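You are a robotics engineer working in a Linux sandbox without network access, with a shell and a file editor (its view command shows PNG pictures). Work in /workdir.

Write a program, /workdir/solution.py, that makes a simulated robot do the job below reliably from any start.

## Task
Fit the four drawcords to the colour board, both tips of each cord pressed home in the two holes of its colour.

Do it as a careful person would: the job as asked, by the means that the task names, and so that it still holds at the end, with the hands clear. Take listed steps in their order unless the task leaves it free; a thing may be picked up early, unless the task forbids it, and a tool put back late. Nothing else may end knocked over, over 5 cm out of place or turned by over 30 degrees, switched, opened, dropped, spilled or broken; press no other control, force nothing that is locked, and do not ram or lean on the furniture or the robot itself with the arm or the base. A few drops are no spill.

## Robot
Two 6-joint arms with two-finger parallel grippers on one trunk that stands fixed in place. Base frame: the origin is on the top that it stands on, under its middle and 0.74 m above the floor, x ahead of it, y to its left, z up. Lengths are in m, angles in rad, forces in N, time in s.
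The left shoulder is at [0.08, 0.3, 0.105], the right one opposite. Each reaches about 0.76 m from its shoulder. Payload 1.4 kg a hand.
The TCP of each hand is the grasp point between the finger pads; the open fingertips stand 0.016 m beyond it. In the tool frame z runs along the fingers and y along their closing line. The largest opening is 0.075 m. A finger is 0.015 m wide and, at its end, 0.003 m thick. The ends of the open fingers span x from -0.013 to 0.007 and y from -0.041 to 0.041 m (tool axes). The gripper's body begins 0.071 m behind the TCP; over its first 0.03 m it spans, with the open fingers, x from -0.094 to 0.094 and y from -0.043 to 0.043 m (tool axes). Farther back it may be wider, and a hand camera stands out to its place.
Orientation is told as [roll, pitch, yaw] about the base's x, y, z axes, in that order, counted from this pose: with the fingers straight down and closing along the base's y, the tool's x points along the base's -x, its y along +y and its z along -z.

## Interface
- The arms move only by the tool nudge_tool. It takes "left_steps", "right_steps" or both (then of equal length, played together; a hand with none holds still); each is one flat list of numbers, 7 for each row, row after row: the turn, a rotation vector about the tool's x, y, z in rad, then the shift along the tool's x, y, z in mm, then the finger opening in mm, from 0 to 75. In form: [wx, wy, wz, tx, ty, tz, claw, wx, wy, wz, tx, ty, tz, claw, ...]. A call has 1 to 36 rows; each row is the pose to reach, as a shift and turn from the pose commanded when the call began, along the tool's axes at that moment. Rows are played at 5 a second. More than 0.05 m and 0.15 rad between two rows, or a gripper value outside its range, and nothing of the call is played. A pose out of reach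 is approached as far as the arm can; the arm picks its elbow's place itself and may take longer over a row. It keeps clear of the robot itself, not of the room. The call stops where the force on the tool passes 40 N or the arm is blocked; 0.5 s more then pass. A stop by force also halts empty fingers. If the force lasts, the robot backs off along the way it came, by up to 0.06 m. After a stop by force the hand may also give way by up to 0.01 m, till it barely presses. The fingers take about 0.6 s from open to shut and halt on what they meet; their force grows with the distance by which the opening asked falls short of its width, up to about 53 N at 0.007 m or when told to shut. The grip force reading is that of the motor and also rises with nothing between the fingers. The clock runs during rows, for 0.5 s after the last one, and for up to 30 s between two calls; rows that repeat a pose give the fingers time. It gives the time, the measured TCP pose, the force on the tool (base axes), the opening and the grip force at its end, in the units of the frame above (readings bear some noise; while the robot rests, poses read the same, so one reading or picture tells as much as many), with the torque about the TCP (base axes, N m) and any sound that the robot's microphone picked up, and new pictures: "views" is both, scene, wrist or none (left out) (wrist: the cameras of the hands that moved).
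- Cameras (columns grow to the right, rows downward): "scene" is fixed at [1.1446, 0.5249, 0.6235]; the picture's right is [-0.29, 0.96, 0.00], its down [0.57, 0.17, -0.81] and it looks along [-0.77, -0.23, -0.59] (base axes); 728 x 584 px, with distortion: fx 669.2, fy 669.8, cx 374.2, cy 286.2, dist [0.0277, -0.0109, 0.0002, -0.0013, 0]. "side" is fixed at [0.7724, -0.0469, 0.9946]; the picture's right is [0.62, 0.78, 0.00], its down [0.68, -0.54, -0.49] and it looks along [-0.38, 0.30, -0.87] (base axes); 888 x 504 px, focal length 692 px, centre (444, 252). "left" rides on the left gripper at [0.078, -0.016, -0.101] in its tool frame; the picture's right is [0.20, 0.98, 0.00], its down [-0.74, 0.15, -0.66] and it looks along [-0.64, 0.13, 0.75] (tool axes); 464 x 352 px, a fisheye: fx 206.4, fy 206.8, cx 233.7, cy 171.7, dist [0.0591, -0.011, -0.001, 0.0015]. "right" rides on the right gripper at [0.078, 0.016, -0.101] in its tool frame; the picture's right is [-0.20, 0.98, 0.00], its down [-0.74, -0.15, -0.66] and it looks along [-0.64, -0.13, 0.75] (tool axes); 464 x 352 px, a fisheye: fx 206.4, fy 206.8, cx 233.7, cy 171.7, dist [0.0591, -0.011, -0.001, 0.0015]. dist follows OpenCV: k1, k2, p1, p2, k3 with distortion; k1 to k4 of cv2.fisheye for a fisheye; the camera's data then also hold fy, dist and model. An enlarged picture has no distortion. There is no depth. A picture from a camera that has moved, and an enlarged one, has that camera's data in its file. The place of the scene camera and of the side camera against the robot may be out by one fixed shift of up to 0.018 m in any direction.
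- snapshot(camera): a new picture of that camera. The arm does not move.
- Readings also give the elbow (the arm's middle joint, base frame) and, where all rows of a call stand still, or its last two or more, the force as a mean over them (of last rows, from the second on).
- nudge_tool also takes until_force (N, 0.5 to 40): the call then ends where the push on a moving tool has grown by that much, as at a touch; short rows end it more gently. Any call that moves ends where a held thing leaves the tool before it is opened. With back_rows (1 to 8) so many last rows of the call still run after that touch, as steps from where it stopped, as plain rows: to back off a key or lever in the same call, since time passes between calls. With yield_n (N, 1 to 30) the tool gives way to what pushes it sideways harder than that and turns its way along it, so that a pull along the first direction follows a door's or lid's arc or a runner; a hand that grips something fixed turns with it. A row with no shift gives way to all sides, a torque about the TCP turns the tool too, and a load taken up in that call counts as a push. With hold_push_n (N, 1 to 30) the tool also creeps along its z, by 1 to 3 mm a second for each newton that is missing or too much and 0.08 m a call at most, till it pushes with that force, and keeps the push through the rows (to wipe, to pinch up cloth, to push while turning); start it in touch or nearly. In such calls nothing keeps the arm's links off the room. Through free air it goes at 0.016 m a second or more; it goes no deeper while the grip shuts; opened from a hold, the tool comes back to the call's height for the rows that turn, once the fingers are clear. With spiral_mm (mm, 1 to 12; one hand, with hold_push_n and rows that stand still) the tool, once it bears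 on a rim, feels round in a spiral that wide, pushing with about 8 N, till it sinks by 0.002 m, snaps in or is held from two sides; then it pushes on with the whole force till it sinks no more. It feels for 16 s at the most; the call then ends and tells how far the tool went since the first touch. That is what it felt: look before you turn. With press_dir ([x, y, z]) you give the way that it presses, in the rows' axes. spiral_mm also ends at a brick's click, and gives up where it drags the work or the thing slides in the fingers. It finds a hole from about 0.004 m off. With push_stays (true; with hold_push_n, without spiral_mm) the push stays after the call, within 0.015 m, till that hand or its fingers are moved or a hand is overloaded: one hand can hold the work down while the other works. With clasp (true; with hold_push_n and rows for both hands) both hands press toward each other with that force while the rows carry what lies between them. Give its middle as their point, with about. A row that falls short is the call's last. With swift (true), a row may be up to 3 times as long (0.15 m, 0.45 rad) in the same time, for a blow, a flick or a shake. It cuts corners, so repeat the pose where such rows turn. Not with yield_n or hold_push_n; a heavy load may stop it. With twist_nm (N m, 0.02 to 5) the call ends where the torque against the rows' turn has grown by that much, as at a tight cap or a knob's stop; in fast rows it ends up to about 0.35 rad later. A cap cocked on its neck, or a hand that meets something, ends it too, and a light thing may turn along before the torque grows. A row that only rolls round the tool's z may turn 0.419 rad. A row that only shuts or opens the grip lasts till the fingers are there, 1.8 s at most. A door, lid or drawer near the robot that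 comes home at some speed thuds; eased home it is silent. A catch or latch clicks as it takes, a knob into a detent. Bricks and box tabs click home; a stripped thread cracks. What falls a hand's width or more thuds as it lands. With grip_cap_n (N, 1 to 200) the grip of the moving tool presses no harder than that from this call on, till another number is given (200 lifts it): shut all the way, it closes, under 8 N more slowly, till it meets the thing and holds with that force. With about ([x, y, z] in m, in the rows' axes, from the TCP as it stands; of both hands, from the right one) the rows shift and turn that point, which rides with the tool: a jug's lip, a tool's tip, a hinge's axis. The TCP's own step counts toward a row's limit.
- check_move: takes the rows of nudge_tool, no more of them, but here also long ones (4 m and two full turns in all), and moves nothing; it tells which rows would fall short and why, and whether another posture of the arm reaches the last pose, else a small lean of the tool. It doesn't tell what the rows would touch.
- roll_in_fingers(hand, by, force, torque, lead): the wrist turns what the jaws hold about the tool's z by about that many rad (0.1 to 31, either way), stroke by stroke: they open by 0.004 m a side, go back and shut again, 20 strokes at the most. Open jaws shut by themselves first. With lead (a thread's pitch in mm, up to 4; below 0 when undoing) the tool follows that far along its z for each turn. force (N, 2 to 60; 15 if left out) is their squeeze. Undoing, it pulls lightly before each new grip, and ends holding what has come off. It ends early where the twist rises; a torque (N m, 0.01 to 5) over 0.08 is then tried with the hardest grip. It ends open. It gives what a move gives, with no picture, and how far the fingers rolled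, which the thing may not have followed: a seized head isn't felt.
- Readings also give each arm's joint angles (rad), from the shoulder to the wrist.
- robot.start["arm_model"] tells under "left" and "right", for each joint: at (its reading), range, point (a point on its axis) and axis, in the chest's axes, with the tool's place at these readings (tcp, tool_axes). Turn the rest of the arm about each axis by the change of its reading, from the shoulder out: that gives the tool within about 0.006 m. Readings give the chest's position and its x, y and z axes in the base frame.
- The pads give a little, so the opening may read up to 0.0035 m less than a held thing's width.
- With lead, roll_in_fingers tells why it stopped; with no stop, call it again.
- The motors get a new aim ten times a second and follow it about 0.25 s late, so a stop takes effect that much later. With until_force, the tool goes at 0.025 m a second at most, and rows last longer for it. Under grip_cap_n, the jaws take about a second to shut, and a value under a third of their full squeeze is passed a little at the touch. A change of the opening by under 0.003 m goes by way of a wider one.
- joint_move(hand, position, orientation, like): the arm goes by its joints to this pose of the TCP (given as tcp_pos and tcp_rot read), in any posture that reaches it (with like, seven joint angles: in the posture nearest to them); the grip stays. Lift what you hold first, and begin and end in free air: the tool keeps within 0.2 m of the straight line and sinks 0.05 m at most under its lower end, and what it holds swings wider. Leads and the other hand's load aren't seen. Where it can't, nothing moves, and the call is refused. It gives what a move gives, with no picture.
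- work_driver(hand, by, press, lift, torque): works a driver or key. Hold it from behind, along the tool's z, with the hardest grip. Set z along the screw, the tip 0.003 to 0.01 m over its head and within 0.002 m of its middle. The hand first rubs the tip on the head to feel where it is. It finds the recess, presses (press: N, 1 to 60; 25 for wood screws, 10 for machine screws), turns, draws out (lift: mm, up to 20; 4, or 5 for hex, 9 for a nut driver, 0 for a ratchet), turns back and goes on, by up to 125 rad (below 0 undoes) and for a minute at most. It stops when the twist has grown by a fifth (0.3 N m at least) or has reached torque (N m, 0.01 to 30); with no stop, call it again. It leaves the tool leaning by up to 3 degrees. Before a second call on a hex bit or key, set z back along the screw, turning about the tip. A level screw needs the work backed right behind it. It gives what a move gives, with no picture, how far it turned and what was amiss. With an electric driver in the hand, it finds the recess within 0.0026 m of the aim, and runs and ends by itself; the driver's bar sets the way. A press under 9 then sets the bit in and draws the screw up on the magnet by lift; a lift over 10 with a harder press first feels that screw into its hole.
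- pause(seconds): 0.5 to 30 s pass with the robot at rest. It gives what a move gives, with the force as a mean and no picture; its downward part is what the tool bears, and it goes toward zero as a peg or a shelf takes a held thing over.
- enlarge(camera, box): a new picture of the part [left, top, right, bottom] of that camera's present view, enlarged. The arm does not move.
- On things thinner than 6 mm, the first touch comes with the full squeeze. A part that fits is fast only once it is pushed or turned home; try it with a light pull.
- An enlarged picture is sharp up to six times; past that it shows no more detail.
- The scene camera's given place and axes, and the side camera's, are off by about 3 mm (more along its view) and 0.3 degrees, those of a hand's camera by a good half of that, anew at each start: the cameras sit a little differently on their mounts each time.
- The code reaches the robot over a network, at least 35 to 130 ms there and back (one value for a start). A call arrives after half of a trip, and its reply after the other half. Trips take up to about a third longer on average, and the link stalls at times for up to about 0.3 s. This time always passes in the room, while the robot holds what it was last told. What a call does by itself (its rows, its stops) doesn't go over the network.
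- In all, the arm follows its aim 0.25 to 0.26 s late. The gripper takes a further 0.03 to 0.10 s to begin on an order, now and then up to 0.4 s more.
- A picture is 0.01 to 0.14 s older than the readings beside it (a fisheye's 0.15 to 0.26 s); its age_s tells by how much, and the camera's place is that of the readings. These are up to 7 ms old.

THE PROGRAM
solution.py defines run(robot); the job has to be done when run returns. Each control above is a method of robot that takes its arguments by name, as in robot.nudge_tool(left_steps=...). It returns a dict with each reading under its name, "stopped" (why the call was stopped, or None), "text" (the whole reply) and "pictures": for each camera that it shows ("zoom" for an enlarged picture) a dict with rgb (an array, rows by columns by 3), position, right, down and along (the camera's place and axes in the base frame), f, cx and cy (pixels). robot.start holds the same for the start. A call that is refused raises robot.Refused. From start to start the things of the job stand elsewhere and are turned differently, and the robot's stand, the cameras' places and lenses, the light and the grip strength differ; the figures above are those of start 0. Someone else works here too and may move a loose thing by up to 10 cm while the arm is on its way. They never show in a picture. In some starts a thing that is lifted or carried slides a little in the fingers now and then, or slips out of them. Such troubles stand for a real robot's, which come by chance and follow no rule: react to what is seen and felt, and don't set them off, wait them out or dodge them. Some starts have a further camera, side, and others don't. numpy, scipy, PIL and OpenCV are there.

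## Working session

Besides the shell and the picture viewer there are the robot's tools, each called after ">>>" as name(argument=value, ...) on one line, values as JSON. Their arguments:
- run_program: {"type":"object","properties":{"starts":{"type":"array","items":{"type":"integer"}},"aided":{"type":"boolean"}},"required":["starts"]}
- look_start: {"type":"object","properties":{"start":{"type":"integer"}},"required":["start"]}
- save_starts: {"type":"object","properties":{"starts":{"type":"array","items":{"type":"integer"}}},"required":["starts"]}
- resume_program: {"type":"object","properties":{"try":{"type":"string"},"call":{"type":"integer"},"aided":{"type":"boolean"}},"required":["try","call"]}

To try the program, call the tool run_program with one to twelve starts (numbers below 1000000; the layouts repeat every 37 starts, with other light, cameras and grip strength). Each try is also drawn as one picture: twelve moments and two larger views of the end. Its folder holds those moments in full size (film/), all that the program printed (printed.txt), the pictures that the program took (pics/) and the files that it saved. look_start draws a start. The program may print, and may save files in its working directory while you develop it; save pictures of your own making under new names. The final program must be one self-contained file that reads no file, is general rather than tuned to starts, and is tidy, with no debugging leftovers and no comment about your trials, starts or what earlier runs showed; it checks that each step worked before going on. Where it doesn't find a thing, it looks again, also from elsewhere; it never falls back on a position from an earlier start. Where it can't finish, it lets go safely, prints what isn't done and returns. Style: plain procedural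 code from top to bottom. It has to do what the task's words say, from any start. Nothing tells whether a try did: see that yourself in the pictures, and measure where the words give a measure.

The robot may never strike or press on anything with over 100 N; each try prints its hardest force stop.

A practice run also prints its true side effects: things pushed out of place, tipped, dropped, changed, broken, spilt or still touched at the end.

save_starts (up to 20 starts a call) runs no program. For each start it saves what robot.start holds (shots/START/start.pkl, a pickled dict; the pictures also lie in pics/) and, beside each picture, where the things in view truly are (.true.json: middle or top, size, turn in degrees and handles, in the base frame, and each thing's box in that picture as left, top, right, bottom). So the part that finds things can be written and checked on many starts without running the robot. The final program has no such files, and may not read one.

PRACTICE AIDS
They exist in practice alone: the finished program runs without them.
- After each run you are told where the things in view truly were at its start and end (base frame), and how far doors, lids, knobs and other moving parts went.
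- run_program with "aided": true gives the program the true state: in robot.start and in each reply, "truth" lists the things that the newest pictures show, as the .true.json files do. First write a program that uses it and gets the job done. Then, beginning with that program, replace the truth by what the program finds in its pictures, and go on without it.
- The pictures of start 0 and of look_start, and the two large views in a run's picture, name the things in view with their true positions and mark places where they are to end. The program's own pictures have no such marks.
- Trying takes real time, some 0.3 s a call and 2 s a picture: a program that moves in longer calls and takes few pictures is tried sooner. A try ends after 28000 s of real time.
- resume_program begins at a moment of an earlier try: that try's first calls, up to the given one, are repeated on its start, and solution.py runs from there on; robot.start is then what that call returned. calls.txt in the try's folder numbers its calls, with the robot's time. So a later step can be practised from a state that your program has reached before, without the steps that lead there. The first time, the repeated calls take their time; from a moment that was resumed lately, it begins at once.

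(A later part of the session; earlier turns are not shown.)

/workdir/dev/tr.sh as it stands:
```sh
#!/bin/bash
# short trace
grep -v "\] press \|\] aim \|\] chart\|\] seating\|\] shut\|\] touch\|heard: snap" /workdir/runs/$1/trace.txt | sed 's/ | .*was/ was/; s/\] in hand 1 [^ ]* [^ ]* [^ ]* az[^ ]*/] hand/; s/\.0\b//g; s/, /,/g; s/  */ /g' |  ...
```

```bash
cd /workdir; for s in 11 7 26; do echo "#### $s"; dev/tr.sh 021_start$s 92 | grep -v "rough\|survey\|again\|=====" | sed 's/ p\[[^]]*\]//; s/ b0\.[0-9]*//; s/ F \[/ [/; s/ open .*//'; done
```

```text
#### 11
[31 39s] examine 6 o[-145,-158,7] az-62 tilt87 e[0,0,1]/90 | o[-113,-139,7] az
[31 39s] take 0.006 slant 37 cost 0.03 [ 0.36 -0.68 -0.64] [-151.7,-145.4,14.7]
[38 50s] down [1,-1.2,0.3] [-0.8,0.9,4.7]
[52 77s] hand tilt2 e[-2,-2,0]/2 was [-3.1,0,15.9] 39 now [-3,-0.2,16.8] 
[70 97s] hand tilt1 e[-1,-2,1]/3 was [-2.4,-0.2,16.1] 36 now [-2.5,-0.3,1
[93 126s] examine 0 [[76,47,29,4],[137,67,15,27]]
[101 131s] examine 1 o[136,65,16] az97 tilt25 e[-1,-2,1]/27 
[105 135s] examine 1 o[135,66,11] az59 tilt95 e[-1,-1,-4]/27 
[109 141s] examine 1 o[136,65,15] az97 tilt26 e[-1,-2,0]/27 
[109 141s] take 0.006 slant 31 cost 0.04 [-0. -0.09 -1. ] [136.4,64.1,30.3]
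[114 156s] down [1.9,1.5,2.9] [-1.4,0.6,1.3]
[123 167s] examine 0 [[76,47,29,2],[135,74,13,40]]
[131 171s] examine 1 o[135,72,14] az57 tilt39 e[-1,-2,1]/40 
[136 177s] examine 2 o[135,72,14] az59 tilt38 e[-1,-2,1]/40 | o[116,82,36
[136 177s] take 0.006 slant 33 cost 0.02 [ 0.19 0.02 -0.98] [131.4,69.8,28.4]
[141 187s] down [0.4,-0.1,-1.8] [0.6,-0.4,1.6]
[154 211s] hand tilt1 e[-1,-2,0]/3 was [-2.6,0,14.5] 33 now [0.2,0.2,16.9
[167 228s] seated [6,7]
[175 233s] examine 3 b[276,16,6] az-87 tilt90 e[-1,-1,0]/90 | b[235,14,7] az-8
[175 233s] take 0.006 slant 36 cost 0.24 [ 0.16 -0.75 -0.64] [232.9,27.8,14.7]
[182 245s] down [2,0,1.1] [0.5,0.4,3.3]
[196 273s] hand tilt1 e[-1,-1,1]/2 was [-4.3,0,17.6] 41 now [-3.9,-0.2,18
[210 291s] examine 0 [[27,47,29,2],[87,98,13,40]]
[218 296s] examine 1 b[88,96,16] az94 tilt32 e[1,-2,3]/40 
[222 302s] examine 1 b[87,96,13] az90 tilt38 e[0,-2,0]/40 
[222 302s] take 0.006 slant 33 cost 0.21 [-0. 0.09 -1. ] [86.9,92.3,28.2]
[227 312s] down [0.1,2.2,0.9] [1.1,0.3,1.5]
[240 338s] hand tilt1 e[0,-1,2]/2 was [-0,0,15.3] 32 now [0.8,0,15.6] 32 
[252 354s] seated [4,5,6,7]
[260 360s] examine 6 r[-297,-139,6] az-91 tilt91 e[-1,-1,0]/90 | r[-240,-135,9
[260 360s] take 0.006 slant 38 cost 0.12 [-0.01 -0.71 -0.71] [-239.7,-121,17.4]
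[267 369s] down [-0.5,-2,0.6] [-1.5,2.2,6.5]
[281 397s] hand tilt4 e[-1,-2,1]/6 was [-2.6,0,14.6] 44 now [-1.7,0.2,15.
[295 417s] examine 1 r[-13,108,17] az26 tilt11 e[0,-2,1]/12 
[295 417s] take 0.006 slant 31 cost 0.09 [-0.28 -0.2 -0.94] [-10.5,109.8,32.1]
[300 428s] down [-0.1,0.1,0.6] [2.2,2.9,-0.4]
[309 440s] examine 2 r[-28,158,13] az155 tilt44 e[-1,-1,2]/54 | r[-29,161,2
[313 445s] examine 2 r[-27,158,12] az155 tilt54 e[-1,-1,1]/54 | r[-2
[313 445s] take 0.006 slant 35 cost 0.66 [-0.14 0.5 -0.85] [-21.7,150.6,23.9]
[317 458s] down [-1,-2,1.2] [2.6,-0.5,-0.4]
[330 476s] hand tilt1 e[0,-1,2]/7 was [-3.4,0,16.9] 36 now [-2.2,-0.2,18.
[343 493s] seated [2,3,4,5,6,7]
[351 499s] examine 5 g[218,-43,7] az-66 tilt87 e[-1,0,1]/90 | g[182,-63,8] az-
[351 499s] take 0.006 slant 37 cost 0.02 [ 0.31 -0.7 -0.64] [212.7,-29.6,14.7]
[357 509s] down [0.3,-0.2,0.8] [-0.1,-1,1.9]
[371 538s] hand tilt2 e[-1,-2,1]/3 was [-2.6,0,16] 38 now [-2.5,0.1,16.1]
[385 556s] examine 0 [[-62,107,16,2],[-74,47,29,3]]
[395 562s] examine 1 g[-62,106,17] az14 tilt1 e[0,-2,1]/2 
[395 562s] take 0.006 slant 31 cost 0.11 [-0.41 -0.28 -0.87] [-57.2,108.9,30.9]
[399 572s] down [0.4,0.6,-0.6] [0.3,0.8,0.8]
[408 583s] examine 0 [[-121,73,10,57],[-74,47,29,3]]
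#### 7
[31 40s] examine 4 o[-85,-114,7] az-66 tilt84 e[-2,-2,1]/90 | o[-125,-129,7] a
[31 40s] take 0.006 slant 35 cost 0.01 [ 0.31 -0.64 -0.71] [-130,-117.3,16.4]
[37 50s] down [0.4,-0.7,-1.6] [0,0.8,2.8]
[51 77s] hand tilt2 e[-2,-2,1]/7 was [-2.7,0,15.9] 43 now [-3.7,0.1,15.1] 4
[67 99s] examine 1 o[136,123,13] az105 tilt43 e[-2,-2,-1]/41 
[67 99s] take 0.006 slant 37 cost 0.15 [-0.01 0.09 -1. ] [137.2,118.3,28.9]
[71 112s] down [-1.4,-2.2,0.5] [1.2,-0.4,1.1]
[84 139s] hand tilt3 e[-1,-2,2]/5 was [-3.8,0,13.7] 37 now [-1.8,0.2,15.2]
[97 157s] seated [6,7]
[113 168s] examine 6 b[278,30,7] az-62 tilt86 e[-2,-1,1]/90 | b[239,14,7] az-62
[113 168s] take 0.006 slant 36 cost 0.02 [ 0.36 -0.68 -0.64] [232.3,26,14.7]
[120 180s] down [3.7,-2.5,-0.4] [1.1,0,1.3]
[134 208s] hand tilt3 e[-1,-2,1]/3 was [-1,0,13.1] 38 now [-0.5,0.4,13.6] 3
[150 230s] examine 0 [[27,47,29,4],[88,97,13,38]]
[178 250s] examine 1 b[87,96,14] az86 tilt38 e[-1,-1,1]/38 
[178 250s] take 0.006 slant 33 cost 0.26 [ 0.01 0.09 -1. ] [87.2,92.3,28.5]
[182 262s] down [-0.6,-1.9,2.7] [0.7,-1.1,1.4]
[195 289s] hand tilt2 e[0,-1,2]/7 was [-4.8,0,15.9] 33 now [-3.5,0.2,16.7] 
[210 306s] hand tilt2 e[0,-1,1]/9 was [-3.8,0.2,17.1] 31 now [-3.5,0.1,17.3
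[229 334s] seated [4,5,6,7]
[237 339s] examine 4 r[-184,-201,7] az-110 tilt85 e[-1,-2,1]/90 | r[-224,-188,
[237 339s] take 0.006 slant 35 cost 0.01 [-0.26 -0.72 -0.64] [-179.2,-188.5,14.7]
[244 350s] down [-0.1,-0.8,-0.6] [-0.5,-0.2,3.8]
[258 379s] hand tilt4 e[-1,-3,1]/1 was [-2.8,0,16.3] 40 now [-2.9,0.6,16.
[275 402s] examine 1 r[-22,106,8] az-116 tilt79 e[2,6,-8]/2 
[279 405s] examine 0 [[-24,101,16,2],[-24,46,29,2]]
[287 411s] examine 4 r[-29,92,25] az-116 tilt87 e[-4,-9,9]/2 | r[-24,101,12] a
[291 416s] examine 3 r[-25,99,17] az-50 tilt3 e[0,-2,1]/2 | r[-43,65,53] 
[291 416s] take 0.006 slant 30 cost 0.14 [-0.38 -0.32 -0.87] [-20.5,103,31.2]
[295 426s] down [1.9,0.9,1.6] [1.8,4.2,0.7]
[304 438s] examine 0 [[-60,93,10,59],[-24,46,29,2]]
[314 442s] examine 0 [[-60,93,10,59],[-24,46,29,2]]
[318 448s] examine 1 r[-63,94,16] az-156 tilt45 e[-3,1,6]/59 
[322 454s] examine 0 [[-60,93,10,59],[-24,46,29,2]]
[330 462s] examine 0 [[-60,93,10,59],[-24,46,29,2]]
[334 467s] examine 2 r[-60,92,10] az-161 tilt54 e[0,-1,0]/59 | r[-70,99,28
[338 472s] examine 0 [[-60,93,10,59],[-24,46,29,2]]
[350 488s] examine 2 r[-60,92,12] az-166 tilt49 e[0,-1,2]/59 | r[-62,86,2
[354 493s] examine 0 [[-60,93,10,59],[-24,46,29,2]]
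[368 529s] examine 2 r[-61,92,12] az-159 tilt49 e[-1,-1,2]/59 | r[-69,91,24
[373 535s] examine 1 r[-76,89,22] az-166 tilt96 e[-15,-4,12]/59 
[377 541s] examine 0 [[-60,93,10,59],[-24,46,29,2]]
[377 541s] take 0.006 slant 30 cost 0.03 [ 0.47 0.17 -0.87] [-30.5,43,43.2]
[381 548s] down [-0.1,-0.4,-3.3] [-0.6,-0.7,1.1]
 ! 383 552.6 None ['heard: pop']
[397 582s] hand tilt1 e[-1,-3,0]/2 was [0.2,0,11.9] 30 now [0.6,0.8,12] 31 
[414 606s] examine 0 [[85,92,7,83],[-24,46,29,1]]
#### 26
[40 39s] examine 2 o[-170,-60,6] az-122 tilt90 e[0,-1,0]/90 | o[-206,-37,
[40 39s] take 0.006 slant 40 cost 0.13 [-0.41 -0.65 -0.64] [-197.7,-24.2,14.7]
[47 52s] down [-0.9,-0.6,0.6] [-2.2,2.3,7]
[62 81s] hand tilt2 e[-1,-2,0]/2 was [-4.3,0,18.4] 43 now [-3.9,0.5,
[80 103s] examine 0 [[76,47,29,1],[119,46,16,17]]
[94 110s] examine 1 o[118,44,16] az100 tilt15 e[-1,-2,0]/17 
[94 110s] take 0.006 slant -56 cost 0.72 [-0.02 -0.69 -0.72] [119.1,48.5,31.3]
[99 122s] down [1,2.3,0.5] [-0.7,1.1,2.5]
[110 134s] examine 0 [[76,47,29,0],[113,82,8,75]]
[124 139s] examine 1 o[112,80,8] az80 tilt77 e[0,-2,0]/75 
[124 139s] take 0.006 slant 30 cost 0.03 [ 0.38 0.32 -0.87] [70.5,41.2,43.2]
[129 152s] down [-2.7,-4,-4.8] [0.3,-1.9,3.8]
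 ! 131 156.2 None ['heard: pop']
[145 183s] hand tilt0 e[-1,-2,1]/0 was [4,0,13.7] 30 now [3.1,0.3,12
[162 201s] hand tilt0 e[-1,-3,0]/1 was [2.5,0.3,13.6] 30 now [3,0.3,
[186 232s] examine 0 [[76,47,29,0],[210,-6,7,90]]
[200 238s] examine 2 o[209,-6,6] az-80 tilt92 e[-1,0,-1]/90 | o[201,-11,2
[200 238s] take 0.006 slant 42 cost 0.5 [ 0.13 -0.75 -0.64] [206.4,8.9,14.7]
[208 252s] down [2.8,-1.5,3.9] [0.5,1.5,3.4]
[222 271s] hand tilt1 e[-1,-1,1]/4 was [-3,0,15.2] 41 now [0.7,0.2,1
[235 290s] seated [6,7]
[249 295s] examine 2 b[221,-158,6] az-67 tilt91 e[-1,-2,0]/90 | b[183,-17
[249 295s] shift to [-7.5,210,15.9] 70 cost 0.68
[249 295s] take 0.002 slant -130 cost 0.38 [ 0.59 -0.25 -0.77] [225.7,-37.1,15.9]
[254 313s] down [2.9,-2.6,1.2] [-11.1,-3.5,0]
[278 339s] examine 0 [[-123,90,72,31],[-77,44,104,40]]
[283 348s] examine 1 b[-170,100,6] az-72 tilt90 e[0,-2,-2]/105 
[286 348s] examine 0 [[-174,101,8,104],[-119,30,8,102]]
[286 348s] shift to [43.2,209.2,16] 95 cost 0.96
[286 348s] take 0.006 slant 90 cost 0 [ 0. 0. -1.] [-171,102,16]
[309 367s] examine 0 [[-116,75,82,48],[-71,47,105,46]]
[314 373s] examine 1 b[-162,81,8] az-88 tilt99 e[0,-3,0]/104 
[317 373s] examine 0 [[-166,82,8,104],[-126,12,8,101]]
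[317 373s] shift to [-89.5,146.7,16.8] 110 cost 0.75
[317 373s] take 0.002 slant -75 cost 0.21 [-0.14 0.22 -0.97] [-146.3,265.8,16.8]
[322 387s] down [2.7,-1.3,2.5] [3.3,-2.2,11.7]
[347 421s] examine 5 b[-99,174,10] az-102 tilt58 e[1,-12,2]/78 | b[-96,1
[347 421s] shift to [43.2,209.2,17.7] 113 cost 0.96
[347 421s] take 0.006 slant 82 cost 0 [ 0. 0. -1.] [-100.2,186.3,17.7]
[354 433s] down [-0.2,0.7,-2.8] [0.2,0,5.6]
[376 458s] examine 1 b[46,209,7] az26 tilt78 e[-1,-2,-1]/78 
[376 458s] take 0.006 slant 33 cost 0.02 [ 0.64 0.31 -0.71] [35.3,203.5,16.4]
[383 469s] down [-0.1,-0.2,-1.5] [-0.4,-2.7,5.7]
[398 496s] hand tilt1 e[-1,-1,1]/1 was [-1.4,0,13.6] 34 now [-2.4,0.
[416 518s] examine 1 b[49,184,7] az-18 tilt90 e[-1,-2,0]/90 
[416 518s] take 0.006 slant 50 cost 0.62 [ 0.61 -0.2 -0.77] [35.9,188,15.9]
```

View /workdir/runs/021_start7/shots0.jpg

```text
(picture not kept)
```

View /workdir/runs/021_start26/shots0.jpg

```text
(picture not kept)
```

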